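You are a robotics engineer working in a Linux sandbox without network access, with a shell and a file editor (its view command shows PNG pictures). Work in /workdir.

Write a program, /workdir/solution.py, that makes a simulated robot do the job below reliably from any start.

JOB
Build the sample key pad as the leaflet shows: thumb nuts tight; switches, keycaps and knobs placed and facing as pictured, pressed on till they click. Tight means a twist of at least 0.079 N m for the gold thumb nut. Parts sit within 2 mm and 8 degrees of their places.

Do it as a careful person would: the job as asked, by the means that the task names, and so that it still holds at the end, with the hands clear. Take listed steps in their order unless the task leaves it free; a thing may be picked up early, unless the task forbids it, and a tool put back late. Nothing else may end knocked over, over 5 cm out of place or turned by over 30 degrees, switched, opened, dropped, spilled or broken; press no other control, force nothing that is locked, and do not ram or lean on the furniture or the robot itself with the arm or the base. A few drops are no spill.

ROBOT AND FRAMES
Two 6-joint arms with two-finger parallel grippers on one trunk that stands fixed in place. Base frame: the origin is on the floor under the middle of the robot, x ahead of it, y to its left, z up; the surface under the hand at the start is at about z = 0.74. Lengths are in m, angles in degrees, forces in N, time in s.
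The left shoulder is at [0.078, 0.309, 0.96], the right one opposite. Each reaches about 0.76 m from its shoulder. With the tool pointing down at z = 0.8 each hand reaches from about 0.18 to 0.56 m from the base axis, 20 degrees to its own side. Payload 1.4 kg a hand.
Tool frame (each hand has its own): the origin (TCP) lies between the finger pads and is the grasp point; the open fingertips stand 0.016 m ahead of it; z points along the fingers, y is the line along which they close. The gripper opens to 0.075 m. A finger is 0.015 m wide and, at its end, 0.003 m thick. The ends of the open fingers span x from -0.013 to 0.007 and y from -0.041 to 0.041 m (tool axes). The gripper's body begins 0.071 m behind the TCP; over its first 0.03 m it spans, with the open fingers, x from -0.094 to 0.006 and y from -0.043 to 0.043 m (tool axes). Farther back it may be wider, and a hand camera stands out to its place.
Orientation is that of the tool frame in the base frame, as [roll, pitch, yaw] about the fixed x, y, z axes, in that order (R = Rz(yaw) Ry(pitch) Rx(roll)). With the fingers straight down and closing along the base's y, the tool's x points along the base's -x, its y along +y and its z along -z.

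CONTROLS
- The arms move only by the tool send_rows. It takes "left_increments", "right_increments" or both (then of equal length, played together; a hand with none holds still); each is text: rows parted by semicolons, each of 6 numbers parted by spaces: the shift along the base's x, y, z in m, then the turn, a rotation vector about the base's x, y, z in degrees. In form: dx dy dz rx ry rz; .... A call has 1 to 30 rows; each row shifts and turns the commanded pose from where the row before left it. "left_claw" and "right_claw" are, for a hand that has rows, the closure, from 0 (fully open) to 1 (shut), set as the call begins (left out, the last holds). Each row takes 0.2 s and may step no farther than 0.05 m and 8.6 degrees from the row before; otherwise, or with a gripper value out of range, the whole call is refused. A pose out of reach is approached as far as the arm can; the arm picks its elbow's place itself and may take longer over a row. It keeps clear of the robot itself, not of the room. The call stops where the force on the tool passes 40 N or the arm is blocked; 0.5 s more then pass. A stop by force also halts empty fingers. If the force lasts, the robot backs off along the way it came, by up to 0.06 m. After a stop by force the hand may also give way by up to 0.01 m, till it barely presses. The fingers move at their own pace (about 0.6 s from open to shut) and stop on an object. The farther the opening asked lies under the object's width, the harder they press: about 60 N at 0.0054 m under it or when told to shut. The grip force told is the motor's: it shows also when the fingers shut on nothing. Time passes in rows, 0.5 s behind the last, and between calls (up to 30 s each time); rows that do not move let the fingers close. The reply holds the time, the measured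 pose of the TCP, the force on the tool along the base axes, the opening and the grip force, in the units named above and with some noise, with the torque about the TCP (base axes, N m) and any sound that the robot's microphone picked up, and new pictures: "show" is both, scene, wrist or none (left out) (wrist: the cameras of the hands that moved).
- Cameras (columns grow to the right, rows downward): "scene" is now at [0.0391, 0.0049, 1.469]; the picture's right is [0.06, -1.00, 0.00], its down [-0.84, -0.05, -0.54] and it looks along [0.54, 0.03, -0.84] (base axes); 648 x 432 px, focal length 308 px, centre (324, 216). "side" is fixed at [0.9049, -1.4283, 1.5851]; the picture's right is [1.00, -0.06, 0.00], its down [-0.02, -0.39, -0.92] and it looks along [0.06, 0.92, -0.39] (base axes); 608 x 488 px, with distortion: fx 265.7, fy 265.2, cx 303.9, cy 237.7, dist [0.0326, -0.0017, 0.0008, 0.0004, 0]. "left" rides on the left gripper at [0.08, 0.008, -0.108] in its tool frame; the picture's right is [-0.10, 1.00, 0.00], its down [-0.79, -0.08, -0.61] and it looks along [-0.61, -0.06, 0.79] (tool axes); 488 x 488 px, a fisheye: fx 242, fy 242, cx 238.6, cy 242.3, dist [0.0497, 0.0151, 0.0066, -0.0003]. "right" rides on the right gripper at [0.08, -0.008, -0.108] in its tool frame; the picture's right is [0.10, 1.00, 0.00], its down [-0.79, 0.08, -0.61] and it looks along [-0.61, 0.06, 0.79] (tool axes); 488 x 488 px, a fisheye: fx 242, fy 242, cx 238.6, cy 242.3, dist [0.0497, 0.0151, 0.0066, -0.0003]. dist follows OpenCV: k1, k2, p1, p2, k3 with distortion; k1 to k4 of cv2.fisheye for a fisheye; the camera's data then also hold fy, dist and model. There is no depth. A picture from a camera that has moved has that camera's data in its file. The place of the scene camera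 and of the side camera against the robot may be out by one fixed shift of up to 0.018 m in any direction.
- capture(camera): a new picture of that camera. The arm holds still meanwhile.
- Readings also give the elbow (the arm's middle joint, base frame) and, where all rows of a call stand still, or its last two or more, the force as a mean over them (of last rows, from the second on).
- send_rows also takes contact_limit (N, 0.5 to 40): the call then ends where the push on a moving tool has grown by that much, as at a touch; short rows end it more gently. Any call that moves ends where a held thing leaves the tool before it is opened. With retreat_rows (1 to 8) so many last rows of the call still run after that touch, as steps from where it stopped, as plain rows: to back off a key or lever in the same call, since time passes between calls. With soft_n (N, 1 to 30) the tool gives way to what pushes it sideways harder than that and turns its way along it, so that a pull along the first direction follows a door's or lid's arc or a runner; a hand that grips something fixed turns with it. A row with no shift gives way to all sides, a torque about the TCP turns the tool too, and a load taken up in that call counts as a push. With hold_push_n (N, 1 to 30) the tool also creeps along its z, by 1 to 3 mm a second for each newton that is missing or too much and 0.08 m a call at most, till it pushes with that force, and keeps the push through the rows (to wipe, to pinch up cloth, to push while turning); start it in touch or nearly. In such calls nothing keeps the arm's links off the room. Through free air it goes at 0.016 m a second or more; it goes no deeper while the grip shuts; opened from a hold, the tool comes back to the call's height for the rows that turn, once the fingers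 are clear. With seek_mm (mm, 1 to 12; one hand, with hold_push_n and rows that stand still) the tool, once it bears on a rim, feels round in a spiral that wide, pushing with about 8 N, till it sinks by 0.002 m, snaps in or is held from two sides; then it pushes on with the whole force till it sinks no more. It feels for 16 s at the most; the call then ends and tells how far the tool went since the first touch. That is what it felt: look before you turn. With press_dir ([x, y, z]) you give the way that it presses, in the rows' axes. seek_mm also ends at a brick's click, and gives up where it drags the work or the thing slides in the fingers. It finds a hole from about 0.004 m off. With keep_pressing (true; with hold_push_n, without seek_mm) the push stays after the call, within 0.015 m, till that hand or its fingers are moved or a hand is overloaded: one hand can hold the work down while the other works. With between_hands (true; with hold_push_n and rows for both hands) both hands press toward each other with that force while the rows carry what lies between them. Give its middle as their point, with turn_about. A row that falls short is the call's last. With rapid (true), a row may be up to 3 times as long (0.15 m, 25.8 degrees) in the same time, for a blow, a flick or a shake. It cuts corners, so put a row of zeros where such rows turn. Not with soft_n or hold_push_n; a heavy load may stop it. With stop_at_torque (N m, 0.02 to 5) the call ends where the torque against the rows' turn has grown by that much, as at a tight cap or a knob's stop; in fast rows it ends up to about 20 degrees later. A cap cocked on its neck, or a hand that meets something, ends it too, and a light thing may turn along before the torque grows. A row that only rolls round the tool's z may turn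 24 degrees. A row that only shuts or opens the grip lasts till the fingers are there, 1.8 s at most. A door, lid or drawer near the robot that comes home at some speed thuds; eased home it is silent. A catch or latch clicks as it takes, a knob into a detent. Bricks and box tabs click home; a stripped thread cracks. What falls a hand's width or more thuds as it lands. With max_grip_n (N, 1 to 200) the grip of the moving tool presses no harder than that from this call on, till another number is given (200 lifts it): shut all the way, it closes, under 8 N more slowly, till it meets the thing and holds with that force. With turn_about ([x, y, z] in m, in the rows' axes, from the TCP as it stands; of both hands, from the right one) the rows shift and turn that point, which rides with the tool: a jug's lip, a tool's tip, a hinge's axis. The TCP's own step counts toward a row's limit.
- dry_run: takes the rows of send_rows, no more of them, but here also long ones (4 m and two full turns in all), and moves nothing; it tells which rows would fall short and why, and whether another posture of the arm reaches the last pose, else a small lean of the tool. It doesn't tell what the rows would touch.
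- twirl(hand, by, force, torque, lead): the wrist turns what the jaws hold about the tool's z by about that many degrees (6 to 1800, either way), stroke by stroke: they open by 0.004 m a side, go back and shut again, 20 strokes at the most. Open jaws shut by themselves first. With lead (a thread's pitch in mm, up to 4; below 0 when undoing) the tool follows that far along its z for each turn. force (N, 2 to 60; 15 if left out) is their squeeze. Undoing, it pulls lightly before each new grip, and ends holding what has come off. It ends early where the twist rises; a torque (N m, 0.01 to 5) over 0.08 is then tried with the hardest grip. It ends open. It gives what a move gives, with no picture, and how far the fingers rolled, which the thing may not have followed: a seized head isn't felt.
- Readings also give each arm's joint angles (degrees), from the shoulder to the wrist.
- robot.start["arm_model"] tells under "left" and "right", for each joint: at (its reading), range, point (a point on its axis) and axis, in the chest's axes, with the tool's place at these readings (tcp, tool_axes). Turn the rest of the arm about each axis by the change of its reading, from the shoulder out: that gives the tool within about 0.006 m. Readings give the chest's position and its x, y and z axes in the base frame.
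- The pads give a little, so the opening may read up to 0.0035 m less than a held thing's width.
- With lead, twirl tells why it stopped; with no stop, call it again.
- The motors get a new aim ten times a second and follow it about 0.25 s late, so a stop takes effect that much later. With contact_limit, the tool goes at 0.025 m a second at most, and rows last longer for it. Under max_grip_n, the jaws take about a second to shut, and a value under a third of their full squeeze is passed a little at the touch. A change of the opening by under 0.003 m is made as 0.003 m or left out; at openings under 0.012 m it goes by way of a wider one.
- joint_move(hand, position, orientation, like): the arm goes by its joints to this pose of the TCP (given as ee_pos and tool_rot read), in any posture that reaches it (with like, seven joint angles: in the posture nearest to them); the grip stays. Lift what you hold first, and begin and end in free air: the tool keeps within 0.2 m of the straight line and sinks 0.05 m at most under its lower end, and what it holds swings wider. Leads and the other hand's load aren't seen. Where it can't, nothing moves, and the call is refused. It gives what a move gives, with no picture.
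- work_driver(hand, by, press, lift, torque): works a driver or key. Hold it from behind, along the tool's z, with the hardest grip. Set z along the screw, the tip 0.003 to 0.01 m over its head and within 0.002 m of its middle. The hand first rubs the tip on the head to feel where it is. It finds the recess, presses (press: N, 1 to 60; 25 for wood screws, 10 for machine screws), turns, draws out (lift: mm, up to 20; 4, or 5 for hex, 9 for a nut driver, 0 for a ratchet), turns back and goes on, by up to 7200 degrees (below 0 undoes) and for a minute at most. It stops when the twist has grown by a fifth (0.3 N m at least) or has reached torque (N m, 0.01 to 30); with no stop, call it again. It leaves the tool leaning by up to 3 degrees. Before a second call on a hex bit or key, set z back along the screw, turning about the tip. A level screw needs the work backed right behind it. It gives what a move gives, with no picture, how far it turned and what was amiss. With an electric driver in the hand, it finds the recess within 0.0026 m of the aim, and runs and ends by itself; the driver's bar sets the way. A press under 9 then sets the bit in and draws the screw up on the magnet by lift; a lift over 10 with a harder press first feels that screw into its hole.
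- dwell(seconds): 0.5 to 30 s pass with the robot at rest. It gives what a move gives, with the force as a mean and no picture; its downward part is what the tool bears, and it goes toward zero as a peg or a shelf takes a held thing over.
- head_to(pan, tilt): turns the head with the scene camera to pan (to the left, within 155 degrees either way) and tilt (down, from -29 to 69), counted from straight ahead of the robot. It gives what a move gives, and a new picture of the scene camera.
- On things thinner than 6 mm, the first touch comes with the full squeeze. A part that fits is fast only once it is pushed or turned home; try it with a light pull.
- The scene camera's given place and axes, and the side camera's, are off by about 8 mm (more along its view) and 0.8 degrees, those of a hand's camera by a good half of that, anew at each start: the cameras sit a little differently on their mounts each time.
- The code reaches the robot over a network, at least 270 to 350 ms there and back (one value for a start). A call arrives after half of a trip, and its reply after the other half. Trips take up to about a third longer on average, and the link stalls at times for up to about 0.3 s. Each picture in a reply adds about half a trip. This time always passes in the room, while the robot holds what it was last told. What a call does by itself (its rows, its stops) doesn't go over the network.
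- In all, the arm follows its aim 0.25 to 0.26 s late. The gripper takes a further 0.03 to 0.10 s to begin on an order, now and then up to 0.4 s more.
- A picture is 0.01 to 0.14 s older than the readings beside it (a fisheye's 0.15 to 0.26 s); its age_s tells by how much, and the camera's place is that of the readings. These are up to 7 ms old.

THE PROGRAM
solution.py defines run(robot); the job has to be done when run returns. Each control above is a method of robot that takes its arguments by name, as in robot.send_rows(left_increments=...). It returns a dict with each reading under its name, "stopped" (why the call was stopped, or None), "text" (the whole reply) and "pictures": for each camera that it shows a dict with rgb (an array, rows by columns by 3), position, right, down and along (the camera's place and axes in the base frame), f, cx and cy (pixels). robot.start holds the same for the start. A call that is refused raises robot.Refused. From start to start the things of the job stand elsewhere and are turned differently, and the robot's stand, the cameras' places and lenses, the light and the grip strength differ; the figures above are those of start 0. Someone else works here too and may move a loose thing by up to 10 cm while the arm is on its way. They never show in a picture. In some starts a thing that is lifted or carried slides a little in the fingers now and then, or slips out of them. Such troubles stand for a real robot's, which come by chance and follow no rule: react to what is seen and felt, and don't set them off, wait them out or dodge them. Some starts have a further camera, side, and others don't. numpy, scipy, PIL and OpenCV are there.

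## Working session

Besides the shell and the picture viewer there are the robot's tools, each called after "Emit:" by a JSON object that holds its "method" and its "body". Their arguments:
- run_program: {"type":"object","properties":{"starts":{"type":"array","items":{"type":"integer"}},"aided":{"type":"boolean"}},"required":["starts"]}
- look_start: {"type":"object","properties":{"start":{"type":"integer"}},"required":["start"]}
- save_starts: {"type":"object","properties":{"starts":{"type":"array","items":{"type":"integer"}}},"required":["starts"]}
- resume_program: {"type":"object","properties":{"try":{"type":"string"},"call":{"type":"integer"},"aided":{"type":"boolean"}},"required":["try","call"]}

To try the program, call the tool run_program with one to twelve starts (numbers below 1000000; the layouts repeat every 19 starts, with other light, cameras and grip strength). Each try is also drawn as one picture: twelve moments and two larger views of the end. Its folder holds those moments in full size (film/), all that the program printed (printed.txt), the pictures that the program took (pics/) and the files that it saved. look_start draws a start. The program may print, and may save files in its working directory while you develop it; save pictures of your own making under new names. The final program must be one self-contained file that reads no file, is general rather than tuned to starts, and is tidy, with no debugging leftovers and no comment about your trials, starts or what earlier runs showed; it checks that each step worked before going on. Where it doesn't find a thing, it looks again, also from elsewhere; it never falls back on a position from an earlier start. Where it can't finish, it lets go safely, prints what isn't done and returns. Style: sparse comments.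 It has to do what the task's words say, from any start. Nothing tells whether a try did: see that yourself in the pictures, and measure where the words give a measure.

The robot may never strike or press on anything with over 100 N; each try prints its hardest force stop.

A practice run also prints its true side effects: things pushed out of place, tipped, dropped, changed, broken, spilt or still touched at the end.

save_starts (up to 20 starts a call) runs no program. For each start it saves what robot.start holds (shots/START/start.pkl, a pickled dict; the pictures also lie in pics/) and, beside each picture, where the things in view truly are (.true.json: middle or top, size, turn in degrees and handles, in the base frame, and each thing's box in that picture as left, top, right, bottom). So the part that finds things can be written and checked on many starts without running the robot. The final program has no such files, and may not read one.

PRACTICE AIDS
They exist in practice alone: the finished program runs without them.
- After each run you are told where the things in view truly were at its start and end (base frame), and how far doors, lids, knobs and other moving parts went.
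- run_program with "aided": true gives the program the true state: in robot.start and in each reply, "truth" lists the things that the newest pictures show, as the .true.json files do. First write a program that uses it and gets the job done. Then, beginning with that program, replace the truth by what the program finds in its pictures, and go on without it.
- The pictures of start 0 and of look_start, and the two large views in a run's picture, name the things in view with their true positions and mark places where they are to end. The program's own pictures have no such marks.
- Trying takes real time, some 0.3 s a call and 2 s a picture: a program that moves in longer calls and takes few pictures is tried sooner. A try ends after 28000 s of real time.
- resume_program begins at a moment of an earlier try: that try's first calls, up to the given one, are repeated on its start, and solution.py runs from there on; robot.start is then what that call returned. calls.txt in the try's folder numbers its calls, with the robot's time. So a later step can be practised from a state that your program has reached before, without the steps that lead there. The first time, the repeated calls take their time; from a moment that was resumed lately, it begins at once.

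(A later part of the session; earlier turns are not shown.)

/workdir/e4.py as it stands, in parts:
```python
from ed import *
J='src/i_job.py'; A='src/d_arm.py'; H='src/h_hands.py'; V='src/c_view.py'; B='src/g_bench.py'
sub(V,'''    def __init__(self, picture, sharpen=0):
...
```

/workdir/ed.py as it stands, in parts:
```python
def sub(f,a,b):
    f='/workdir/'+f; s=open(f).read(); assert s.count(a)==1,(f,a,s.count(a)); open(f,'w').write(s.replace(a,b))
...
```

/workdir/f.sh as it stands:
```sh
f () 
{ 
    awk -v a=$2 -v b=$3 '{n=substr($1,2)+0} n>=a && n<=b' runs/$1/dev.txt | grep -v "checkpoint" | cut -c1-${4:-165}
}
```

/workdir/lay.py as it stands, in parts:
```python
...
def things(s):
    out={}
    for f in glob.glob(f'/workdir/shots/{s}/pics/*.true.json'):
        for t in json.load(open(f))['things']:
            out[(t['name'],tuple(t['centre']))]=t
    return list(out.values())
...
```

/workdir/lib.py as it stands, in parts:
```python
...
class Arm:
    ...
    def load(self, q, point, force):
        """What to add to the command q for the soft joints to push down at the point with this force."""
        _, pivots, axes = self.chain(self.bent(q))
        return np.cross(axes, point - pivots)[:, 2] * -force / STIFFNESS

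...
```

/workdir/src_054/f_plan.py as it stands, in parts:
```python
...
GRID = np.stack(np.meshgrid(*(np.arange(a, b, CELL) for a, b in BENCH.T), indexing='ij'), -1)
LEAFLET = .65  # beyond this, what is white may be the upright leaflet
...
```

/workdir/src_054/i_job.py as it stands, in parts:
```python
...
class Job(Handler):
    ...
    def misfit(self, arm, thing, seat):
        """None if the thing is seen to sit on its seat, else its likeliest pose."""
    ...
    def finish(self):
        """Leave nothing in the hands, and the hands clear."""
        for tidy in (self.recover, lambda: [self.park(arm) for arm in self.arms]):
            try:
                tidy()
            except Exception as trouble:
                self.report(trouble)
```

```bash
cd /workdir; ls shots | tr '\n' ' '; ls shots/0 shots/0/pics; python3 - <<'E'
import json,glob
j=json.load(open(glob.glob('shots/0/pics/*side.true.json')[0]))
print(type(j)); print(json.dumps(j)[:1500])
E
cat ds.py | head -30; cat lay.py | head -30
```

```text
0 1 10 11 12 13 14 15 16 17 18 2 3 4 5 6 7 8 9 shots/0:
pics
start.pkl

shots/0/pics:
000_left.json
000_left.png
000_left.true.json
000_right.json
000_right.png
000_right.true.json
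000_scene.json
000_scene.png
000_scene.true.json
000_side.json
000_side.png
000_side.true.json
<class 'dict'>
{"time_s": 0.0, "things": [{"name": "key pad base", "centre": [0.454, 0.014, 0.755], "size": [0.189, 0.049, 0.03], "yaw": -9.0, "tilt": 0, "foot_top_z": [0.74, 0.77], "box": [201, 268, 234, 276]}, {"name": "key pad board", "centre": [0.417, 0.297, 0.752], "size": [0.186, 0.044, 0.02], "yaw": -115.0, "tilt": 2, "foot_top_z": [0.74, 0.765], "box": [211, 247, 233, 259]}, {"name": "switch plate", "centre": [0.582, 0.289, 0.758], "size": [0.188, 0.046, 0.005], "yaw": -89.0, "tilt": 0, "foot_top_z": [0.756, 0.761], "box": [241, 244, 250, 257]}, {"name": "gold thumb nut", "centre": [0.418, -0.159, 0.747], "size": [0.014, 0.014, 0.015], "yaw": 106.0, "tilt": 0, "foot_top_z": [0.74, 0.755]}, {"name": "plain silver knob", "centre": [0.54, -0.168, 0.748], "size": [0.018, 0.018, 0.016], "yaw": -33.0, "tilt": 0, "foot_top_z": [0.74, 0.756]}, {"name": "gold thumb nut", "centre": [0.605, -0.203, 0.747], "size": [0.014, 0.014, 0.015], "yaw": -24.0, "tilt": 0, "foot_top_z": [0.74, 0.755]}, {"name": "plain silver knob", "centre": [0.396, -0.222, 0.748], "size": [0.018, 0.018, 0.016], "yaw": -45.0, "tilt": 0, "foot_top_z": [0.74, 0.756]}, {"name": "red key switch", "centre": [0.69, -0.264, 0.748], "size": [0.016, 0.016, 0.015], "yaw": -80.0, "tilt": 0, "foot_top_z": [0.74, 0.755]}, {"name": "brown key switch", "centre": [0.584, -0.06, 0.748], "size": [0.016, 0.016, 0.015], "yaw": 172.0, "tilt": 0, "foot_top_z": [0.74, 0.755]}, {"name": "blue key switch", "centre": [0.351, -0.207, 0.748], "size"
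"""Survey dataset: DS(layout) -> .views (final calibration), .parts (true poses in my world)."""
from dv import *
import lib, glob, lay
class _U(pickle.Unpickler):
    def persistent_load(s,k): return None if k=='robot' else SHAPES[k[6:]] if k.startswith('shape:') else getattr(lib,k[6:],None) or type(k[6:],(),{})
KIND={'gold thumb nut':'nut','plain silver knob':'knob'}
def short(n): return KIND.get(n) or n.split()[0]
def kind(n): return KIND.get(n) or ('switch' if 'switch' in n else 'cap')
class DS:
    def __init__(s,k):
        s.run=sorted(glob.glob('runs/0[23]*_start%d/ck_survey.pkl'%(k+19)))[-1].split('/')[1]; s.R=Run(s.run); s.k=k
        s.n0,s.B=_U(open(f'runs/{s.run}/ck_survey.pkl','rb')).load()
        for a in s.B.arms: s.R.arms[a.side].cal=a.cal.copy(); s.R.arms[a.side].grip=a.grip.copy()
        T={}
        for r in [s.R.start]+[l[3] for l in s.R.log]:
            for t in r.get('truth') or []:
                if not any(t['name']==n and (np.linalg.norm(np.array(t['centre'])-c)<.003 or t['name'] not in KIND) for n,c in T): T[t['name'],tuple(t['centre'])]=t
        s.truth=list(T.values())
        b=[t for t in s.truth if t['name']=='key pad base'][0]
        s.W=upright(s.B.base.mark.T)@inv(pose([*b['centre'][:2],TABLE],rz(b['yaw'])))
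        s.parts=[(short(t['name']),kind(t['name']),s.W@pose([*t['centre'][:2],t['foot_top_z'][0] if t['tilt']<3 else TABLE],rz(t['yaw'])),t['tilt']) for t in s.truth if t['size'][0]<.025 and t['centre'][1]>-.5 and 'batt' not in t['name'] and 'red thumb' not in t['name']]
        s.ns=[e['n'] for e in s.R.views]; s.survey=[n for n in s.ns if n<=s.n0]; s.close=[n for n in s.ns if n>s.n0]
    def view(s,n):
        return s.R.view(n,False)
def crop(v,P,size=40,mm=36):
    X=carry(inv(v.eye),P); uv=v.project(X); r=mm*MM/2/np.linalg.norm(X)*242; s=size/2/r
    M=np.array([[s,0,size/2-s*uv[0]],[0,s,size/2-s*uv[1]]])
    return np.ascontiguousarray(cv2.warpAffine((255*(v.rgb[:,:,::-1]*v.gain/255).clip(0,1)**.8).astype(np.uint8),M,(size,size),flags=cv2.INTER_CUBIC)[::-1,::-1])
import json,glob,numpy as np
def things(s):
    out={}
    for f in glob.glob(f'/workdir/shots/{s}/pics/*.true.json'):
        for t in json.load(open(f))['things']:
            out[(t['name'],tuple(t['centre']))]=t
    return list(out.values())
if __name__=='__main__':
  ab={'key pad base':'BA','key pad board':'BO','switch plate':'PL','gold thumb nut':'n','plain silver knob':'k'}
  for s in range(19):
    T=things(s); o=[]
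    for t in T:
        n=t['name']
        if 'battery' in n: continue
        a=ab.get(n) or (('s' if 'switch' in n else 'c')+n[:2] if 'key' in n else n)
        c=t['centre']
        o.append(f"{a}({c[0]*100:.0f},{c[1]*100:.0f}"+(f",{t['yaw']:.0f}°" if a.isupper() else '')+(f",t{t['tilt']}" if t['tilt']>3 else '')+')')
    print(s,len(o),' '.join(sorted(o)))
```

```bash
cd /workdir; python3 - <<'E'
from lay import *
for s in range(19):
    ext=[]
    for t in things(s):
        n=t['name']
        if 'battery' in n or t['size'][0]>.2: continue
        if not ('key' in n or 'nut' in n or 'knob' in n or 'switch plate' in n) or 'red thumb' in n: continue
        c=np.array(t['centre'][:2]); a=np.radians(t['yaw']); R=np.array([[np.cos(a),-np.sin(a)],[np.sin(a),np.cos(a)]])
        P=c+np.array([[i*t['size'][0]/2,j*t['size'][1]/2] for i in(-1,1) for j in(-1,1)])@R.T
        ext.append((n,P))
    A=np.vstack([P for n,P in ext])
    far=max(ext,key=lambda e:e[1][:,1].max()); lo=min(ext,key=lambda e:e[1][:,1].min()); fx=max(ext,key=lambda e:e[1][:,0].max())
    print(s,'x',A[:,0].min().round(2),A[:,0].max().round(2),fx[0],'| y',A[:,1].min().round(2),lo[0],A[:,1].max().round(2),far[0])
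E
grep -n "GRID\|BENCH" src/*.py | cut -c1-170
```

```text
0 x 0.34 0.7 red key switch | y -0.29 grey skip keycap 0.39 key pad board
1 x 0.26 0.6 red key switch | y -0.21 white back keycap 0.5 key pad board
2 x 0.22 0.59 orange pause keycap | y -0.25 yellow key switch 0.35 switch plate
3 x 0.25 0.63 plain silver knob | y -0.23 yellow key switch 0.44 switch plate
4 x 0.3 0.64 grey skip keycap | y -0.19 gold thumb nut 0.45 switch plate
5 x 0.27 0.65 key pad base | y -0.36 plain silver knob 0.35 switch plate
6 x 0.27 0.61 gold thumb nut | y -0.34 orange pause keycap 0.36 switch plate
7 x 0.26 0.71 yellow key switch | y -0.28 yellow key switch 0.36 switch plate
8 x 0.3 0.63 plain silver knob | y -0.15 blue key switch 0.56 key pad board
9 x 0.28 0.61 white back keycap | y -0.28 white back keycap 0.41 switch plate
10 x 0.3 0.64 key pad base | y -0.23 orange pause keycap 0.53 key pad board
11 x 0.21 0.61 blue key switch | y -0.22 plain silver knob 0.46 switch plate
12 x 0.26 0.63 gold thumb nut | y -0.32 yellow key switch 0.38 key pad board
13 x 0.3 0.64 grey skip keycap | y -0.28 blue key switch 0.47 key pad board
14 x 0.29 0.63 key pad base | y -0.08 gold thumb nut 0.53 switch plate
15 x 0.24 0.64 grey skip keycap | y -0.36 red key switch 0.36 switch plate
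16 x 0.27 0.72 white back keycap | y -0.22 grey skip keycap 0.45 switch plate
17 x 0.3 0.69 key pad board | y -0.33 plain silver knob 0.46 key pad board
18 x 0.22 0.64 brown key switch | y -0.31 grey skip keycap 0.36 switch plate
src/f_plan.py:6:BENCH = np.array([[.16, -.56], [.78, .58]])
src/f_plan.py:7:GRID = np.stack(np.meshgrid(*(np.arange(a, b, CELL) for a, b in BENCH.T), indexing='ij'), -1)
src/f_plan.py:24:    i = ((points[..., :2] - BENCH[0]) / CELL).round().astype(int).clip(0, np.array(GRID.shape[:2]) - 1)
src/f_plan.py:33:    mask = cv2.fillConvexPoly(np.zeros(GRID.shape[:2], np.uint8), grid_hull(points), 1)
src/f_plan.py:81:        X = carry(inv(self.eye), np.dstack([GRID, np.full(GRID.shape[:2], level)])).astype(np.float32)
src/f_plan.py:95:        return [GRID[(labels == k) & (mask > 0)].astype(np.float32) for k in range(1, count)]
src/f_plan.py:112:        peaks = (score > .3) & (score == cv2.dilate(score, np.ones((13, 13), np.uint8))) & (GRID[..., 0] < LEAFLET + .06)
src/f_plan.py:115:        return [(s, np.r_[p, TABLE]) for s, p in zip(score[peaks], GRID[peaks])]
src/f_plan.py:126:                ahead = (GRID[..., 0] - self.eye[0, 3]) * height / (self.eye[2, 3] - TABLE - height)
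src/f_plan.py:127:                free |= (self.view.sample(low, uv, cv2.INTER_NEAREST) > 0) & (GRID[..., 0] + ahead < LEAFLET)
src/g_bench.py:28:        self.tops = np.where(GRID[..., 0] < .18, .13, .08).astype(np.float32)
src/h_hands.py:8:SPOTS = GRID[40:200:4, 40:-40:4].reshape(-1, 2)
src/h_hands.py:31:        self.reserved = np.zeros(GRID.shape[:2], bool)
```

View /workdir/runs/054_start160/film.png

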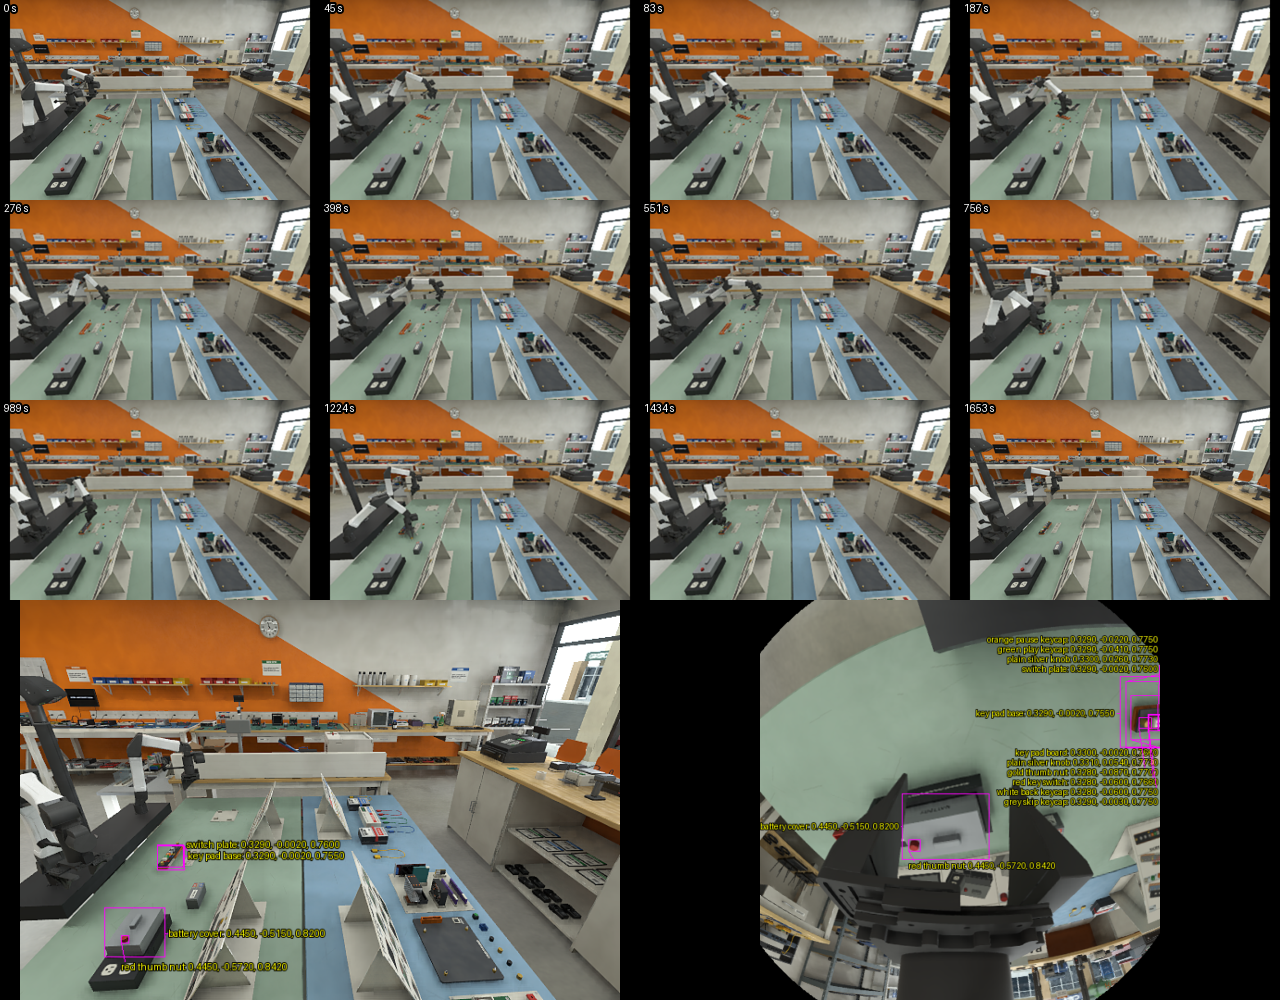

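```bash
cd /workdir; cat ed.py; cat src/a_geo.py src/d_arm.py src/e_world.py
```

```text
def sub(f,a,b):
    f='/workdir/'+f; s=open(f).read(); assert s.count(a)==1,(f,a,s.count(a)); open(f,'w').write(s.replace(a,b))
def between(f,a,b,new):
    f='/workdir/'+f; s=open(f).read(); assert s.count(a)==1,(f,a,s.count(a)); i=s.index(a); j=s.index(b,i+1) if b else len(s); open(f,'w').write(s[:i]+new+s[j:])
from collections import namedtuple
from functools import lru_cache
from itertools import islice, product

import cv2
import numpy as np
from scipy.spatial.transform import Rotation

MM = 1e-3
UP = np.array([0., 0., 1.])
TABLE = 0.74


def turn(w):
    t = np.sqrt(np.dot(w, w))
    if t < 1e-12:
        return np.eye(3)
    K = np.array([[0, -w[2], w[1]], [w[2], 0, -w[0]], [-w[1], w[0], 0]]) / t
    return np.eye(3) + np.sin(t) * K + (1 - np.cos(t)) * K @ K


def rotvec(R):
    return Rotation.from_matrix(R).as_rotvec()


def rx(deg):
    return turn([np.radians(deg), 0, 0])


def ry(deg):
    return turn([0, np.radians(deg), 0])


def rz(deg):
    return turn([0, 0, np.radians(deg)])


def pose(p=(0, 0, 0), R=np.eye(3)):
    T = np.eye(4)
    T[:3, :3], T[:3, 3] = R, p
    return T


def inv(T):
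    return pose(-T[:3, :3].T @ T[:3, 3], T[:3, :3].T)


def carry(T, X):
    return np.asarray(X) @ T[:3, :3].T + T[:3, 3]


def nudge(T, d):
    """T moved by d = (shift, rotation vector) in its own axes."""
    return T @ pose(d[:3], turn(d[3:]))


def offset(A, B):
    """The d for which nudge(A, d) is B."""
    D = inv(A) @ B
    return np.r_[D[:3, 3], rotvec(D[:3, :3])]


def unit(v):
    v = np.asarray(v, float)
    return v / np.maximum(np.linalg.norm(v, axis=-1, keepdims=True), 1e-12)


def yaw_of(T):
    return np.degrees(np.arctan2(T[1, 0], T[0, 0]))


def tilt_of(T):
    return np.degrees(np.arccos(np.clip(T[2, 2], -1, 1)))


def wrap(degrees):
    return (degrees + 180) % 360 - 180


def lifted(T, dz):
    return pose(dz * UP) @ T


def close(A, B, mm, degrees):
    d = offset(A, B)
    return np.linalg.norm(d[:3]) < mm * MM and np.linalg.norm(d[3:]) < np.radians(degrees)


def apart(a, b):
    """The distance of two points as seen from above."""
    return np.hypot(a[0] - b[0], a[1] - b[1])


# ---------------------------------------------------------------- arms

JOINTS = [0, 1, 3, 4, 5, 6]
DOWN = np.diag([-1., 1., -1.])
TIP = np.array([2, 0, 16]) * MM
OPEN = 0.075
BODY = np.array([[-44, 0, -165], [76, 0, -117], [-94, 45, -70], [-94, -45, -70], [0, 70, -70], [0, -70, -70]]) * MM
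CAL_SIGMA = np.r_[np.radians([1.5, 1.5, 2, 4, 2, 2.5]), np.radians([3, 3, 5]), [3 * MM] * 3, np.radians([.5] * 3)]
LAG = np.radians([.2, .6, .33, .15, .37, .33])
STIFFNESS = np.array([80., 80, 80, 10, 10, 10])


def facing(heading, pitch=0, roll=0):
    """Fingers down, the camera behind them as seen along the heading; pitch swings them forward."""
    return rz(heading) @ ry(-pitch) @ rx(roll) @ DOWN


class Stuck(Exception):
    """A step did not work out."""


class Arm:
    """Joint angles are as read; tool and camera poses are the true ones, by the calibration."""

    def __init__(self, robot, side):
        self.robot, self.side, self.sign = robot, side, 1 if side == 'left' else -1
        start = robot.start
        model, chest = start['arm_model'][side], np.array(start['chest position'])
        self.home, self.limits = np.radians(model['at'])[JOINTS], np.radians(model['range'])[JOINTS]
        self.pivots, self.axes = np.array(model['point'])[JOINTS] + chest, unit(np.array(model['axis'])[JOINTS])
        self.flange = pose(model['tcp'] + chest, Rotation.from_matrix(np.transpose(model['tool_axes'])).as_matrix())
        self.stopped, self.clicks = False, 0
        self.read(start)
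        self.mount = inv(self.chain(self.q)[0]) @ View(start['pictures'][side]).told
        self.grip = inv(self.mount)
        self.cal = np.zeros(15)
        self.held = self.hold = self.taken = None
        self.believe(self.q)

    def chain(self, q):
        R, t, pivots, axes = np.eye(3), np.zeros(3), np.zeros((6, 3)), np.zeros((6, 3))
        for j in range(6):
            pivots[j], axes[j] = R @ self.pivots[j] + t, R @ self.axes[j]
            R = R @ turn(self.axes[j] * (q[j] - self.home[j]))
            t = pivots[j] - R @ self.pivots[j]
        return pose(t, R) @ self.flange, pivots, axes

    def levers(self, q):
        """How gravity loads the shoulder, the elbow and the wrist."""
        T, pivots, axes = self.chain(q)
        return np.cross(axes[1:4], carry(T, [-.03, 0, -.1]) - pivots[1:4])[:, 2] + [.3, .2, 0]

    def bent(self, q, levers=None):
        return q + self.cal[:6] + np.r_[0, self.cal[6:9] * (self.levers(q) if levers is None else levers), 0, 0]

    def camera(self, q):
        return nudge(self.chain(self.bent(q))[0] @ self.mount, self.cal[9:])

    def tool(self, q=None):
        return self.camera(self.q if q is None else q) @ self.grip

    def nominal(self, T, q):
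        """Joint angles near q that put the uncalibrated tool at T, or None."""
        q = q.copy()
        for _ in range(25):
            now, pivots, axes = self.chain(q)
            error = np.r_[T[:3, 3] - now[:3, 3], rotvec(T[:3, :3] @ now[:3, :3].T)]
            if np.abs(error).max() < 1e-6:
                return q
            J = np.vstack([np.cross(axes, now[:3, 3] - pivots).T, axes.T])
            step = np.linalg.solve(J.T @ J + 1e-7 * np.eye(6), J.T @ error)
            q += step * min(1, .5 / np.abs(step).max())
            q[2] = max(q[2], np.radians(16))
        return None

    def solve(self, T, seed=None):
        """Joint angles that put the true tool at T, or None."""
        goal = T @ inv(nudge(self.mount, self.cal[9:]) @ self.grip)
        if seed is None:
            wrist = carry(goal, BODY[0]) - self.pivots[0]
            heading = np.arctan2(wrist[1], wrist[0])
            local = turn(-heading * UP) @ goal[:3, :3]
            roll = np.arctan2(local[1, 0], local[1, 1])
            seed = np.r_[-self.sign * heading, np.radians([40, 70, 55, 90]), self.sign * -roll]
        bent = self.nominal(goal, seed)
        if bent is None:
            return None
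        q = bent - self.cal[:6]
        for _ in range(2):
            q = q + bent - self.bent(q)
        return q

    def slack(self, q):
        """Degrees to the nearest joint limit or to the stretched elbow."""
        return np.degrees(min((q - self.limits[:, 0]).min(), (self.limits[:, 1] - q).min(), q[2] - np.radians(18)))

    def may_reach(self, T):
        """Whether the hand at T is clear of the bench and the stand, and not plainly too far off or turned too far."""
        body = carry(T, BODY)
        wrist = body[0] - self.pivots[0]
        at_stand = (body[:, 0] < np.where(BODY[:, 0] > 0, .219, .195)) & (body[:, 2] < .9)
        return body[:, 2].min() > TABLE + .021 and not at_stand.any() and \
            np.hypot(*wrist[:2]) < .615 and unit(wrist[:2]) @ unit(T[1::-1, 1] * [1, -1]) > -.8

    def reaches(self, T, margin=5):
        """The joint angles for T if it is safely within reach."""
        q = self.solve(T) if self.may_reach(T) else None
        return q if q is not None and self.slack(q) > margin else None

    def read(self, reply):
        self.reply, name = reply, self.side + '_'
        q = np.radians(reply[name + 'joint angles'])[JOINTS]
        T, pivots, axes = self.chain(q)
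        R = Rotation.from_euler('xyz', reply[name + 'tool_rot'], degrees=True).as_matrix()
        J = np.vstack([np.cross(axes, T[:3, 3] - pivots).T * 15, axes.T, np.eye(6)])
        error = np.r_[(reply[name + 'ee_pos'] - T[:3, 3]) * 15, rotvec(R @ T[:3, :3].T), np.zeros(6)]
        self.q = q + np.linalg.lstsq(J, error, rcond=None)[0]
        self.width, self.force = reply[name + 'width'], np.array(reply[name + 'ft_force'])
        self.listen(reply)

    def listen(self, reply):
        """A push fit snaps as it goes home and pops as it comes off."""
        heard = ' '.join(line for line in reply.get('text', '').splitlines() if 'heard' in line)
        self.clicks += heard.count('snap') - heard.count('pop')

    def send(self, commands, claw=None, **options):
        """Play joint-space commands as rows."""
        rows, pace = [], 3 if options.get('rapid') else 1
        for q in commands:
            T = self.chain(q)[0]
            while True:
                step = np.r_[(T - self.aim)[:3, 3], np.degrees(rotvec(T[:3, :3] @ self.aim[:3, :3].T))]
                n = int(max(np.linalg.norm(step[:3]) / .048, np.linalg.norm(step[3:]) / 8.4) / pace) + 1
                step = np.r_[(step[:3] / n).round(4), (step[3:] / n).round(2)]  # the robot keeps no more digits
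                self.aim = pose(self.aim[:3, 3] + step[:3], turn(np.radians(step[3:])) @ self.aim[:3, :3])
                rows.append(' '.join('%.4f' % v for v in step))
                if n == 1:
                    break
        self.command = commands[-1].copy()
        if claw is not None:
            options[self.side + '_claw'] = float(np.clip(1 - claw / OPEN, 0, 1))
        for k in range(0, len(rows), 30):
            options[self.side + '_increments'] = ';'.join(rows[k:k + 30])
            self.read(self.robot.send_rows(**options))
            self.stopped = bool(self.reply['stopped']) or 'out of reach' in self.reply['text']
            if self.stopped:
                return self.resync()

    def believe(self, command):
        self.command, self.aim = command.copy(), self.chain(command)[0]

    def resync(self):
        """A stop leaves the commanded pose unknown: command the present one outright."""
        q, T = self.q, self.chain(self.q)[0]
        angles = Rotation.from_matrix(T[:3, :3]).as_euler('xyz', degrees=True)
        try:
            self.read(self.robot.joint_move(hand=self.side, position=T[:3, 3].round(4).tolist(),
                                            orientation=angles.round(2).tolist(),
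                                            like=np.degrees(np.insert(q, 2, 0)).round(1).tolist()))
        except self.robot.Refused:
            pass
        self.believe(q)

    def path(self, q, T, step):
        """Joint angles on a way from q to T that does not dip under the straight line; fast ones ease in and out."""
        goal = self.solve(T)
        if goal is None or self.slack(goal) < 0:
            raise Stuck('the %s arm cannot reach there' % self.side)
        now, far = self.tool(q), np.degrees(np.abs(goal - q).max())
        d = offset(now, T)
        fast = step > .01
        n = int((1 + .3 * fast) * max(np.linalg.norm(d[:3]) / step, far / 7)) + 1 + fast
        shares, way = np.arange(1, n) / n, []
        for s in (1 - np.cos(np.pi * shares)) / 2 if fast else shares:
            between = q + s * (goal - q)
            S = nudge(now, s * d) if far < 25 else self.tool(between)
            S[2, 3] = max(S[2, 3], now[2, 3] + s * (T[2, 3] - now[2, 3]))
            better = self.solve(S, between)
            way.append(between if better is None or self.slack(better) < 0 else better)
        return way + [goal]

    def lead(self, way):
        """Commands that run ahead of the way by what friction holds each joint back."""
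        commands, last, play = [], self.q, np.zeros(6)
        for q in way:
            play = np.clip(play + (q - last) / np.radians(.25), -1, 1)
            commands.append(q + play * LAG)
            if self.held and self.held.spec.weight:
                commands[-1] -= self.load(q, carry(self.tool(q), self.hold[:3, 3]), self.held.spec.weight)
            last = q
        return commands

    def go(self, *poses, step=.04, **options):
        way = [self.q]
        for T in poses:
            way += self.path(way[-1], T, step)
        commands = self.lead(way[1:])
        self.send(commands + commands[-1:], **options)
        if self.stopped:
            raise Stuck('the %s arm was stopped on its way' % self.side)
        if step > .01 and np.abs(self.q - way[-1]).max() > np.radians(1.5):
            self.read(self.robot.dwell(seconds=.5))

    def load(self, q, point, force):
        """What to add to the command q for the soft joints to push down at the point with this force."""
        _, pivots, axes = self.chain(self.bent(q))
        return np.cross(axes, point - pivots)[:, 2] * -force / STIFFNESS

    def press(self, point, force):
        """Bear down from where the hand stands."""
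        dq = self.load(self.q, point, force)
        goal = self.q + dq + LAG * [0, 1, 1, 0, 0, 0] * np.sign(dq)
        self.send([self.command + s * (goal - self.command) for s in (.25, .5, .75, 1, 1, 1)])

    def relax(self):
        """Take the push off gently, so that the hand does not spring back."""
        steps = 2 + int(np.abs(self.command - self.q)[:3].max() > np.radians(2)) * 4
        self.send([self.q + (1 - s) ** 2 * (self.command - self.q) for s in np.linspace(0, 1, steps + 1)[1:]])

    def spin(self, start, axis, first, last, push, step, wait=0, **options):
        """Turn the tool, which stood at start, about the upright through axis, pushing down."""
        way = [self.q]
        for angle in np.linspace(first, last, int(abs(last - first) / step) + 2)[1:]:
            q = self.solve(pose(axis, rz(angle)) @ pose(-axis) @ start, way[-1])
            if q is None or self.slack(q) < 0:
                raise Stuck('the %s wrist cannot turn there' % self.side)
            way.append(q)
        commands = [c + self.load(c, axis, push) for c in self.lead(way[1:])]
        self.send([self.q] * wait + commands, **options)

    def bearing(self, point):
        return np.degrees(np.arctan2(*(point[:2] - self.pivots[0, :2])[::-1]))

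    def viewpoint(self, point, swing, lean=0, height=.23):
        """A pose within reach that has the point in the clear part of the picture, or None."""
        bearing = self.bearing(point)
        for more in range(0, 50, 5):
            R = rz(bearing) @ ry(-lean - more) @ facing(swing * self.sign)
            sight = R @ unit([-.17, 0, 1])
            T = pose(point + sight * height / sight[2] - R @ self.mount[:3, 3], R)
            if self.reaches(T) is not None:
                return T
        return None

    def above(self, T, height):
        """T raised to the height, and drawn in toward the shoulder as far as need be."""
        S = lifted(T, max(0, height - T[2, 3]))
        inward = unit((self.pivots[0] - T[:3, 3]) * [1, 1, 0])
        for k in range(12):
            if self.reaches(pose(k * .01 * inward) @ S, 2) is not None:
                return pose(k * .01 * inward) @ S
        return S

    def jaws(self, width, force=200):
        self.send([self.q] * 2, claw=width, max_grip_n=force)

    def dropped(self):
        return self.held is not None and self.width < (self.held.spec.width - 4.5) * MM

    def snap(self):
        reply = self.robot.capture(camera=self.side)
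        self.listen(reply)
        view = View(reply['pictures'][self.side])
        view.arm, view.q = self, self.q
        view.hand = moved(hand_shape(self.width).solids, self.grip)
        return view

    def steady_snap(self):
        """A picture taken once the hand has stopped swaying and nothing in sight moves."""
        view = self.snap()
        for _ in range(5):
            last, view = view, self.snap()
            a, b = (cv2.GaussianBlur(v.rgb.mean(2, np.float32), (0, 0), 1.2) for v in (last, view))
            if np.percentile(np.abs(a / a.mean() - b / b.mean()), 99.8) < .3:
                break
        return view

    def find_fingers(self, views):
        """Where the open fingers are in the camera's frame."""
        shape, sigma = hand_shape(self.width, edges=True), spread(4, .05)
        tips = Shape().add(shape)
        keep = shape.points[:, 2] > 13 * MM
        for name in ('points', 'along', 'face1', 'face2', 'smooth'):
            setattr(tips, name, np.repeat(getattr(shape, name)[keep], 2, 0))
        tips.solids = []
        shape.add(tips)
        fits = sorted((v.locate(shape, inv(self.mount), sigma, [], 6) for v in views), key=lambda f: -f.quality)
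        good = [offset(inv(self.mount), f.T) for f in fits if f.quality > fits[0].quality - .1]
        self.grip = nudge(inv(self.mount), np.median(good, 0))
        for view in views:
            view.hand = moved(hand_shape(self.width).solids, self.grip)


# ---------------------------------------------------------------- calibration

FLAT = spread(1000, .1, 1000, height=.1)
STANDING = spread(1000, .2, 1000, height=.7)
LOOSE = spread(1000, 1000)
PICTURE_SLOP = spread(.5, .1)


class Landmark:
    """A thing at rest: its pose, and what is known of that without looking."""

    def __init__(self, T, sigma):
        self.T, self.prior, self.sigma = T, T.copy(), sigma


def lever_arms(T, pivots, axes):
    """How a thing at T seems to move, in its own axes, when the camera turns about each axis."""
    return -np.vstack([(np.cross(axes, T[:3, 3] - pivots) @ T[:3, :3]).T, (axes @ T[:3, :3]).T])


class Calibration:
    """Fits both arms' joint errors and camera mounts, and the landmarks, to all sightings."""

    def __init__(self, arms):
        self.arms, self.sightings = arms, []

    def add(self, view, mark, fit):
        eye = inv(fit.T)
        J = np.c_[np.eye(6)[:, :3], lever_arms(np.eye(4), np.tile(eye[:3, 3], (3, 1)), np.eye(3))]
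        slop = (J * PICTURE_SLOP ** 2) @ J.T + np.diag(spread(.2, .3, .1) ** 2)
        weight = fit.info @ np.linalg.inv(np.eye(6) + slop @ fit.info)
        self.sightings.append((view.arm, view.q, view.arm.levers(view.q), mark, fit.T, weight))

    def solve(self, rounds=2, scale=12):
        marks = list({id(s[3]): s[3] for s in self.sightings}.values())
        slot = {id(m): 30 + 6 * k + np.arange(6) for k, m in enumerate(marks)}
        slot.update({id(a): 15 * k + np.arange(15) for k, a in enumerate(self.arms)})
        for _ in range(rounds):
            sigma = np.concatenate([CAL_SIGMA] * 2 + [m.sigma for m in marks])
            H = np.diag(1 / sigma ** 2)
            g = -np.concatenate([a.cal for a in self.arms] + [offset(m.prior, m.T) for m in marks]) / sigma ** 2
            self.misfit = []
            for arm, q, levers, mark, seen, weight in self.sightings:
                flange, pivots, axes = arm.chain(arm.bent(q, levers))
                eye = nudge(flange @ arm.mount, arm.cal[9:])
                by_joint = lever_arms(mark.T, pivots, axes)
                J = np.c_[by_joint, by_joint[:, 1:4] * levers,
                          np.vstack([-mark.T[:3, :3].T @ eye[:3, :3], np.zeros((3, 3))]),
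                          lever_arms(mark.T, np.tile(eye[:3, 3], (3, 1)), eye[:3, :3].T), np.eye(6)]
                error = offset(mark.T, eye @ seen)
                self.misfit.append(error @ weight @ error)
                W = weight / (1 + self.misfit[-1] / scale)
                i = np.r_[slot[id(arm)], slot[id(mark)]]
                H[np.ix_(i, i)] += J.T @ W @ J
                g[i] += J.T @ W @ error
            step = np.linalg.solve(H, g)
            for arm in self.arms:
                arm.cal += step[slot[id(arm)]]
            for mark in marks:
                mark.T = nudge(mark.T, step[slot[id(mark)]])
```

```bash
cd /workdir; . ./f.sh; f 054_start154 386 412 170 | grep -v "pad (\|held q"; echo; f 054_start161 118 160 170 | grep -v "pad (\|held q"; echo; f 054_start157 352 368 170 | grep -v "pad (\|held q"
```

```text
[388 830s]   grip True w 14.3 off [ 1.3  0.  -0.1 -0.2  0.2  0.4]
[390 836s]   sight  vis 19.6 layer [0.1 0.1 0. ] part [-1.6 -2.5 19.6 -0.5  0.6  1.3]
[391 839s]   peck aim [ 0. -4.  0.] landed [-1.3 -4.3  0.1] over rim 0.0 Fz 6.7
[392 839s]   sight T vis 3.6 layer [ 0.4  0.1 -0.1] part [-1.  -4.1  4.  -0.8 -0.5  0.9]
[393 843s]   peck aim [0.4 0.1 0. ] landed [0.1 0.1 0.2] over rim -3.5 Fz 4.3
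[394 845s]   press 11 Fz 12.3 moved [-0.5 -0.2 -1.3]
[395 847s]    >> send_rows heard: snap
[395 847s]   press 18 Fz 20.3 moved [-0.7  0.1 -1.6]
[396 849s]    >> send_rows heard: pop
[397 850s]    >> send_rows heard: snap
[398 852s] === STEP switch yellow -0.8499999999999943
[398 852s] plan yellow switch tilt 0 right at [ 566. -234.  758.] swing 56 tilt 15 clash 0 via right at [ 487. -152.  758.] swing -19 tilt 14
[400 857s]   confirm yellow switch True pics 1 q 0.63 moved [-1.9 -1.9 -0.4 -0.  -0.2 -1.6]
[402 860s]     try q 0.61 arm [0.4 1.3 0.8] fit [ 0.   0.1 -0.2]
[402 860s]   grip miss [0.3 1.1 0.8] q 0.61 floor -0.8 tip -0.7
[405 864s]   grip True w 14.6 off [-1.3  0.1 -0.5 -0.2 -0.4 -0.3]
[412 876s]   confirm yellow switch True pics 1 q 0.66 moved [ 0.3 -1.2  0.1 -0.  -0.3  0.1]
[412 876s]   put yellow switch [-0.4 -1.6  0.1 -0.  -0.3  0.3]
[412 876s] plan yellow switch tilt 0 right at [ 490. -154.  762.] swing -18 tilt 0 clash 0 direct

[119 258s]     try q 0.72 arm [ 1.2 -0.8 -0.7] fit [ 0.   1.4 -0.4]
[119 258s]   grip miss [ 1.2  0.5 -1. ] q 0.72 floor -0.5 tip 4.7
[122 262s]   grip True w 11.0 off [0.2 0.1 0.5 0.1 1.3 0.4]
[126 271s]   sight  vis 23.8 layer [0. 0. 0.] part [-0.7 42.6 23.8 -0.1 -0.3 -0.6]
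[128 276s]   peck aim [0. 0. 0.] landed [-0.4 -0.5 -0.2] over rim -5.9 Fz -0.1
[134 284s]   sits board True q 0.74 [ 0.  -0.2  0.1 -0.2  0.1  0.1] [([0.341, -0.028, 0.766], -95.0, 0)] [([0.341, -0.028, 0.755], -95.0, 0)]
[134 284s] === STEP plate None 0
[134 284s]   STUCK no hand can get at the plate
[134 284s] === STEP plate None 0
[134 284s]   SEARCH plate
[156 314s]   found plate [0.55 0.33 0.76] tilt 0 [([0.568, 0.312, 0.758], -88.0, 0)]
[156 314s] plan plate tilt 0 left at [548. 325. 772.] swing -90 tilt 0 clash 20 direct
[159 321s]   confirm plate True pics 2 q 0.85 moved [-0.6 -5.1 -1.9 -1.8  0.1  0.1]

[353 841s]   confirm yellow switch True pics 1 q 0.55 moved [ 2.2 -2.1 -0.3  0.1  0.1  0. ]
[355 845s]     try q 0.70 arm [3.8 1.1 5.2] fit [-0.  -1.4 -0.2]
[357 848s]     try q 0.69 arm [-3.4 -1.1 -4. ] fit [-0.3  0.6  0.2]
[359 852s]     try q 0.64 arm [0.9 0.5 1.4] fit [-0.1 -0.2  0.3]
[359 852s]   grip miss [0.8 0.5 1.4] q 0.64 floor -2.6 tip 1.4
[360 853s]   STUCK the right arm cannot reach there
[368 866s]   confirm yellow switch True pics 1 q 0.57 moved [ 0.7 -1.3  0.   0.   0.1 -0.3]
[368 866s]   put yellow switch [-0.1 -2.3  0.   0.   0.1 -0.3]
[368 866s] === STEP switch yellow -0.8499999999999943
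[368 866s] plan yellow switch tilt 0 right at [ 490. -154.  762.] swing -19 tilt 0 clash 0 direct
```

```bash
cd /workdir; for d in runs/04[3-9]_* runs/05*; do [ -f $d/dev.txt ] && grep -H -B40 "left the tool\|slipped out" $d/dev.txt | awk -v d=$d '/grip True/{g=$0} /plan /{p=$0} /left the tool|slipped out/{split(g,a," "); split(p,b," "); print d, b[4],b[5], "| grip", a[1],a[2], "|", $0}' | sed 's/runs\/[0-9_a-z]*\/dev.txt[-:]//g' | cut -c1-170; done
```

```text
runs/043_start65 base tilt | grip [77 160s] | [78 163s]    >> send_rows stopped in row 9 (left hand): the held thing left the tool; the commanded pose is now the measured
runs/046_start79 gold nut | grip [230 471s] | [261 583s]    >> send_rows stopped in row 19 (right hand): the held thing left the tool; the commanded pose is now the measu
runs/046_start80 board tilt | grip [77 158s] | [123 238s]    >> send_rows stopped in row 4 (left hand): the held thing left the tool; the commanded pose is now the measur
runs/046_start94 gold nut | grip [272 578s] | [273 581s]    >> send_rows stopped in row 7 (left hand): the held thing left the tool; the commanded pose is now the measure
runs/049_start100 plate tilt | grip [126 264s] | [144 301s]    >> send_rows stopped in row 4 (left hand): the held thing left the tool; the commanded pose is now the meas
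runs/049_start107 board tilt | grip [104 232s] | [106 237s]    >> send_rows stopped in row 9 (left hand): the held thing left the tool; the commanded pose is now the meas
runs/051_start125 plate tilt | grip [144 302s] | [146 307s]    >> send_rows stopped in row 12 (left hand): the held thing left the tool; the commanded pose is now the mea
runs/051_start125 white cap | grip [426 945s] | [427 950s]    >> send_rows stopped in row 13 (right hand): the held thing left the tool; the commanded pose is now the mea
runs/051_start125 white cap | grip [441 973s] | [442 979s]    >> send_rows stopped in row 20 (right hand): the held thing left the tool; the commanded pose is now the mea
runs/054_start153 silver knob | grip [487 1095s] | [488 1098s]    >> send_rows stopped in row 10 (right hand): the held thing left the tool; the commanded pose is now the
runs/054_start154 gold nut | grip [166 318s] | [167 322s]    >> send_rows stopped in row 13 (left hand): the held thing left the tool; the commanded pose is now the measu
runs/054_start164 board tilt | grip [106 227s] | [108 231s]    >> send_rows stopped in row 8 (left hand): the held thing left the tool; the commanded pose is now the meas
```

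```bash
cd /workdir; export OMP_NUM_THREADS=1; python3 - <<'E'
import pickle,numpy as np,glob,re
ev=[('043_start65',78),('046_start79',261),('046_start80',123),('046_start94',273),('049_start100',144),('049_start107',106),('051_start125',146),('051_start125',427),('051_start125',442),('054_start153',488),('054_start154',167),('054_start164',108)]
for run,n in ev:
    try: start,log,views=pickle.load(open(f'runs/{run}/log.pkl','rb'))
    except Exception as e: print(run,e); continue
    idx=[i for i,l in enumerate(log) if 'left the tool' in str(l[3].get('stopped'))+l[3].get('text','')]
    for i in idx:
        if log[i][0]!=n and abs(i+1-n)>1: continue
        r=log[i][3]; side='left' if 'left hand' in r['text'].split('\n')[0]+str(r['stopped']) else 'right'
        j=i
        while j>0 and not (log[j][3].get(side+'_width',1)<.06 and log[j][2].get(side+'_claw')==1.0): j-=1
        P=np.array([l[3][side+'_ee_pos'] for l in log[j:i+1] if side+'_ee_pos' in l[3]])
        print(run,n,side,'grip at',P[0].round(3),'t',log[j][3]['time_s'],'slip at',P[-1].round(3),'t',r['time_s'],'dist',np.linalg.norm(P[-1]-P[0]).round(3))
E
```

```text
043_start65 78 left grip at [0.437 0.215 0.757] t 158.4 slip at [0.397 0.087 0.81 ] t 163.3 dist 0.145
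046_start79 261 right grip at [ 0.364 -0.11   0.782] t 583.3 slip at [ 0.364 -0.11   0.782] t 583.3 dist 0.0
046_start80 123 left grip at [0.419 0.359 0.762] t 236.1 slip at [0.418 0.358 0.783] t 237.7 dist 0.021
046_start94 273 left grip at [0.429 0.14  0.758] t 576.1 slip at [0.417 0.107 0.808] t 580.8 dist 0.062
049_start100 144 left grip at [0.495 0.258 0.774] t 298.7 slip at [0.497 0.258 0.797] t 300.6 dist 0.023
049_start107 106 left grip at [0.386 0.264 0.757] t 230.6 slip at [0.356 0.099 0.797] t 237.1 dist 0.173
051_start125 146 left grip at [0.534 0.373 0.771] t 300.5 slip at [0.499 0.236 0.807] t 307.4 dist 0.146
051_start125 427 right grip at [ 0.495 -0.157  0.757] t 943.7 slip at [ 0.348 -0.05   0.815] t 949.5 dist 0.19
051_start125 442 right grip at [ 0.388 -0.059  0.76 ] t 971.4 slip at [ 0.377 -0.256  0.792] t 978.6 dist 0.2
054_start153 488 right grip at [ 0.339 -0.194  0.756] t 1093.1 slip at [ 0.343 -0.143  0.816] t 1098.4 dist 0.079
054_start154 167 left grip at [0.464 0.16  0.756] t 316.8 slip at [0.409 0.152 0.792] t 322.2 dist 0.066
054_start164 108 left grip at [0.386 0.263 0.757] t 225.0 slip at [0.372 0.136 0.795] t 230.9 dist 0.134
```

```bash
cd /workdir; grep -n "misfit" exp/trace.py dev.py sm.py | cut -c1-220; python3 - <<'E'
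from ed import *
sub('src/f_plan.py',"[.78, .58]","[.78, .7]")
sub('src/h_hands.py',"GRID[40:200:4, 40:-40:4]","GRID[40:200:4, 40:-100:4]")
sub('src/e_world.py',"            self.misfit = []\n","")
sub('src/e_world.py',"""                self.misfit.append(error @ weight @ error)
                W = weight / (1 + self.misfit[-1] / scale)
""","""                W = weight / (1 + error @ weight @ error / scale)
""")
sub('src/f_plan.py',"""        peaks = (score > .3) & (score == cv2.dilate(score, np.ones((13, 13), np.uint8))) & (GRID[..., 0] < LEAFLET + .06)
        if not anywhere:
""","""        peaks = (score > .3) & (score == cv2.dilate(score, np.ones((13, 13), np.uint8)))
        if not anywhere:
            peaks &= GRID[..., 0] < LEAFLET + .06
""")
sub('src/i_job.py',"for tidy in (self.recover, lambda:","for tidy in (self.recover, self.recover, self.recover, lambda:")
E
cat exp/trace.py | cut -c1-260; python3 -m pyflakes --version
```

```text
exp/trace.py:32:                                                    'sightings', len(s.calibration.sightings), 'misfit', np.percentile(s.calibration.misfit, [50, 90])))
exp/trace.py:46:trace(Job, 'misfit', lambda s, r, b, arm, t, seat: say('  sits', t.name, r is None, 'q %.2f' % VIEWS[-1]['fits'][-1][3], mmdeg(offset(*VIEWS[-1]['fits'][-1][1:3])), true_of(t), true_of(s.base)))


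def mmdeg(d):
    return np.r_[d[:3] / MM, np.degrees(d[3:])].round(1)


def trace(cls, name, after=None, before=None):
    old = getattr(cls, name)

    def new(self, *a, **k):
        b = before(self, *a, **k) if before else None
        r = old(self, *a, **k)
        if after:
            after(self, r, b, *a, **k)
        return r
    setattr(cls, name, new)


def desc(arm, P):
    h = yaw_of(P @ pose(R=rz(90))) - 90
    return '%s at %s swing %d tilt %d' % (arm.side, (P[:3, 3] / MM).round(), wrap(h - arm.bearing(P[:3, 3])), np.degrees(np.arccos(np.clip(-P[2, 2], -1, 1))))


def true_of(thing):
    key = {'base': 'pad base', 'board': 'pad board', 'plate': 'switch plate'}.get(thing.kind) or thing.colour
    ts = [t for t in REC.truth or [] if key in t['name'] and (thing.long or thing.kind.replace('cap', 'keycap') in t['name'])]
    return [(t['centre'], t['yaw'], t['tilt']) for t in ts]


trace(Job, 'step', before=lambda s, *a: say('=== STEP', *a))
trace(Job, 'get_bearings', lambda s, r, b, arm: say('bearings', arm.side, np.degrees(arm.cal[:6]), 'missing', [t.name for t in s.long + s.small if t.T is None and t.seat is None],
                                                    'sightings', len(s.calibration.sightings), 'misfit', np.percentile(s.calibration.misfit, [50, 90])))
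trace(Job, 'site', lambda s, r, b: say('site', r[0][:2, 3], yaw_of(r[0]), [t.name for t in r[1]]))
trace(Job, 'plan', lambda s, r, b, t, g: say('plan', t.name, 'tilt %d' % tilt_of(t.T), desc(r[0], t.T @ r[1]), 'clash %d' % s.clash_meter(t)(t.T @ r[1]), 'direct' if r[2] is None else 'via ' + desc(r[0], r[2] @ r[1])))
trace(Job, 'confirm', lambda s, r, b, arm, t: say('  confirm', t.name, r, 'pics', REC.n - b[1], 'q %.2f' % VIEWS[-1]['fits'][-1][3], 'moved', mmdeg(offset(b[0], t.T))), lambda s, arm, t: (t.T, REC.n))
trace(Job, 'grip', before=lambda s, arm, t, G: say('  grip miss', ((carry(t.T @ G, TIP) - carry(arm.tool(), TIP)) / MM).round(1), 'q %.2f' % VIEWS[-1]['fits'][-1][3], 'floor %.1f' % ((carry(t.T, t.corners)[:, 2].min() - TABLE) / MM), 'tip %.1f' % ((fingertip(a
      after=lambda s, r, b, arm, t, G: say('  grip', r, 'w %.1f' % (arm.width / MM), *(['off', mmdeg(offset(np.eye(4), arm.hold @ t.squared(G)))] if r else [])))
trace(Job, 'see_held', lambda s, r, b, v: say('    held q', ['%.2f' % f[3] for f in v.fits[-2:]], mmdeg(offset(b, v.arm.hold))), lambda s, v: v.arm.hold)
trace(Job, 'see_pad', lambda s, r, b, v, *a: say('    pad', r and ('q %.2f' % r.quality, mmdeg(offset(s.base.T, v.eye @ r.T)))))
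trace(Job, 'sight', lambda s, r, b, arm, seat, *h: say('  sight', 'T' if h else '', 'vis %.1f' % s.landing(arm, s.base.T @ seat)[1], 'layer', mmdeg(offset(s.base.T @ seat, r))[[0, 1, 5]], 'part', mmdeg(offset(r, arm.tool() @ arm.hold))))
trace(Job, 'peck', lambda s, r, b, arm, T, shift, rim, *a, **k: say('  peck aim', shift.round(1), 'landed', r[0].round(1), 'over rim %.1f' % (r[1] - rim), 'Fz %.1f' % arm.force[2]))
trace(Arm, 'press', lambda s, r, b, p, f: say('  press', f, 'Fz %.1f' % s.force[2], 'moved', ((s.tool() - b)[:3, 3] / MM).round(1)), lambda s, *a: s.tool())
trace(Arm, 'spin', lambda s, r, b, st, ax, a0, a1, *a, **k: a1 < a0 and say('  spin %d %d' % (a0, a1), 'lag %.1f' % np.degrees(s.command[5] - s.q[5]), 'Tz', s.reply[s.side + '_ft_torque'][2], 'w %.1f' % (s.width / MM), 'at', ((s.tool() - st)[:3, 3] / MM).round
trace(Job, 'put', lambda s, r, b, arm, T: say('  put', b.name, mmdeg(offset(T, b.T))), lambda s, arm, T: arm.held)
trace(Job, 'search', lambda s, r, b, t, *a: say('  found', t.name, t.place, 'tilt %d' % tilt_of(t.T), true_of(t)), lambda s, t, *a: say('  SEARCH', t.name))
trace(Job, 'misfit', lambda s, r, b, arm, t, seat: say('  sits', t.name, r is None, 'q %.2f' % VIEWS[-1]['fits'][-1][3], mmdeg(offset(*VIEWS[-1]['fits'][-1][1:3])), true_of(t), true_of(s.base)))
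trace(Job, 'push', before=lambda s, *a: say('  PUSH'))
Job.report = lambda s, e: isinstance(e, Stuck) or say('  ERROR', traceback.format_exc())
trace(Job, 'census', lambda s, r, b, *a: say('  census', [(t.name, t.place) for t in s.small if t.T is not b[t]]), lambda s, *a: {t: t.T for t in s.small})
CUR = {}
trace(Job, 'pick', before=lambda s, arm, t, G: CUR.update(G=G))
trace(Job, 'see', lambda s, r, b, v, t, sig: sig[0] < .0035 and say('    try q %.2f' % r.quality, 'arm', ((carry(t.T @ CUR['G'], TIP) - carry(v.arm.tool(), TIP)) / MM).round(1), 'fit', ((v.eye @ r.T - t.T)[:3, 3] / MM).round(1)))
_init = Stuck.__init__
Stuck.__init__ = lambda s, m: (_init(s, m), say('  STUCK', m))[0]
_recover = Job.recover
LAST = [None]


def recover(self):
    if len(self.steps) != LAST[0]:
        LAST[0] = len(self.steps)
        checkpoint(self, '%02d' % (15 - len(self.steps)))
        if 15 - len(self.steps) >= UNTIL:
            raise KeyboardInterrupt
    _recover(self)


Job.recover = recover


def main(robot):
    job = restore(RESUME) if RESUME else Job(robot)
    try:
        job.build()
        if job.steps:
            print('Stopped:', job.steps[0])
            say('STOPPED', job.steps[0])
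        if REC.truth and job.base.T is not None and not any(a.held for a in job.arms):
            job.look(job.arms[1], job.base.place, 0, 10, .2)
            say('FINAL', [(t['name'], t['centre'], t['yaw'], t['tilt']) for t in REC.truth])
        job.finish()
        say('END')
    except KeyboardInterrupt:
        pass


def run(robot):
    dev_run(robot, main)
python3.13: No module named pyflakes
```

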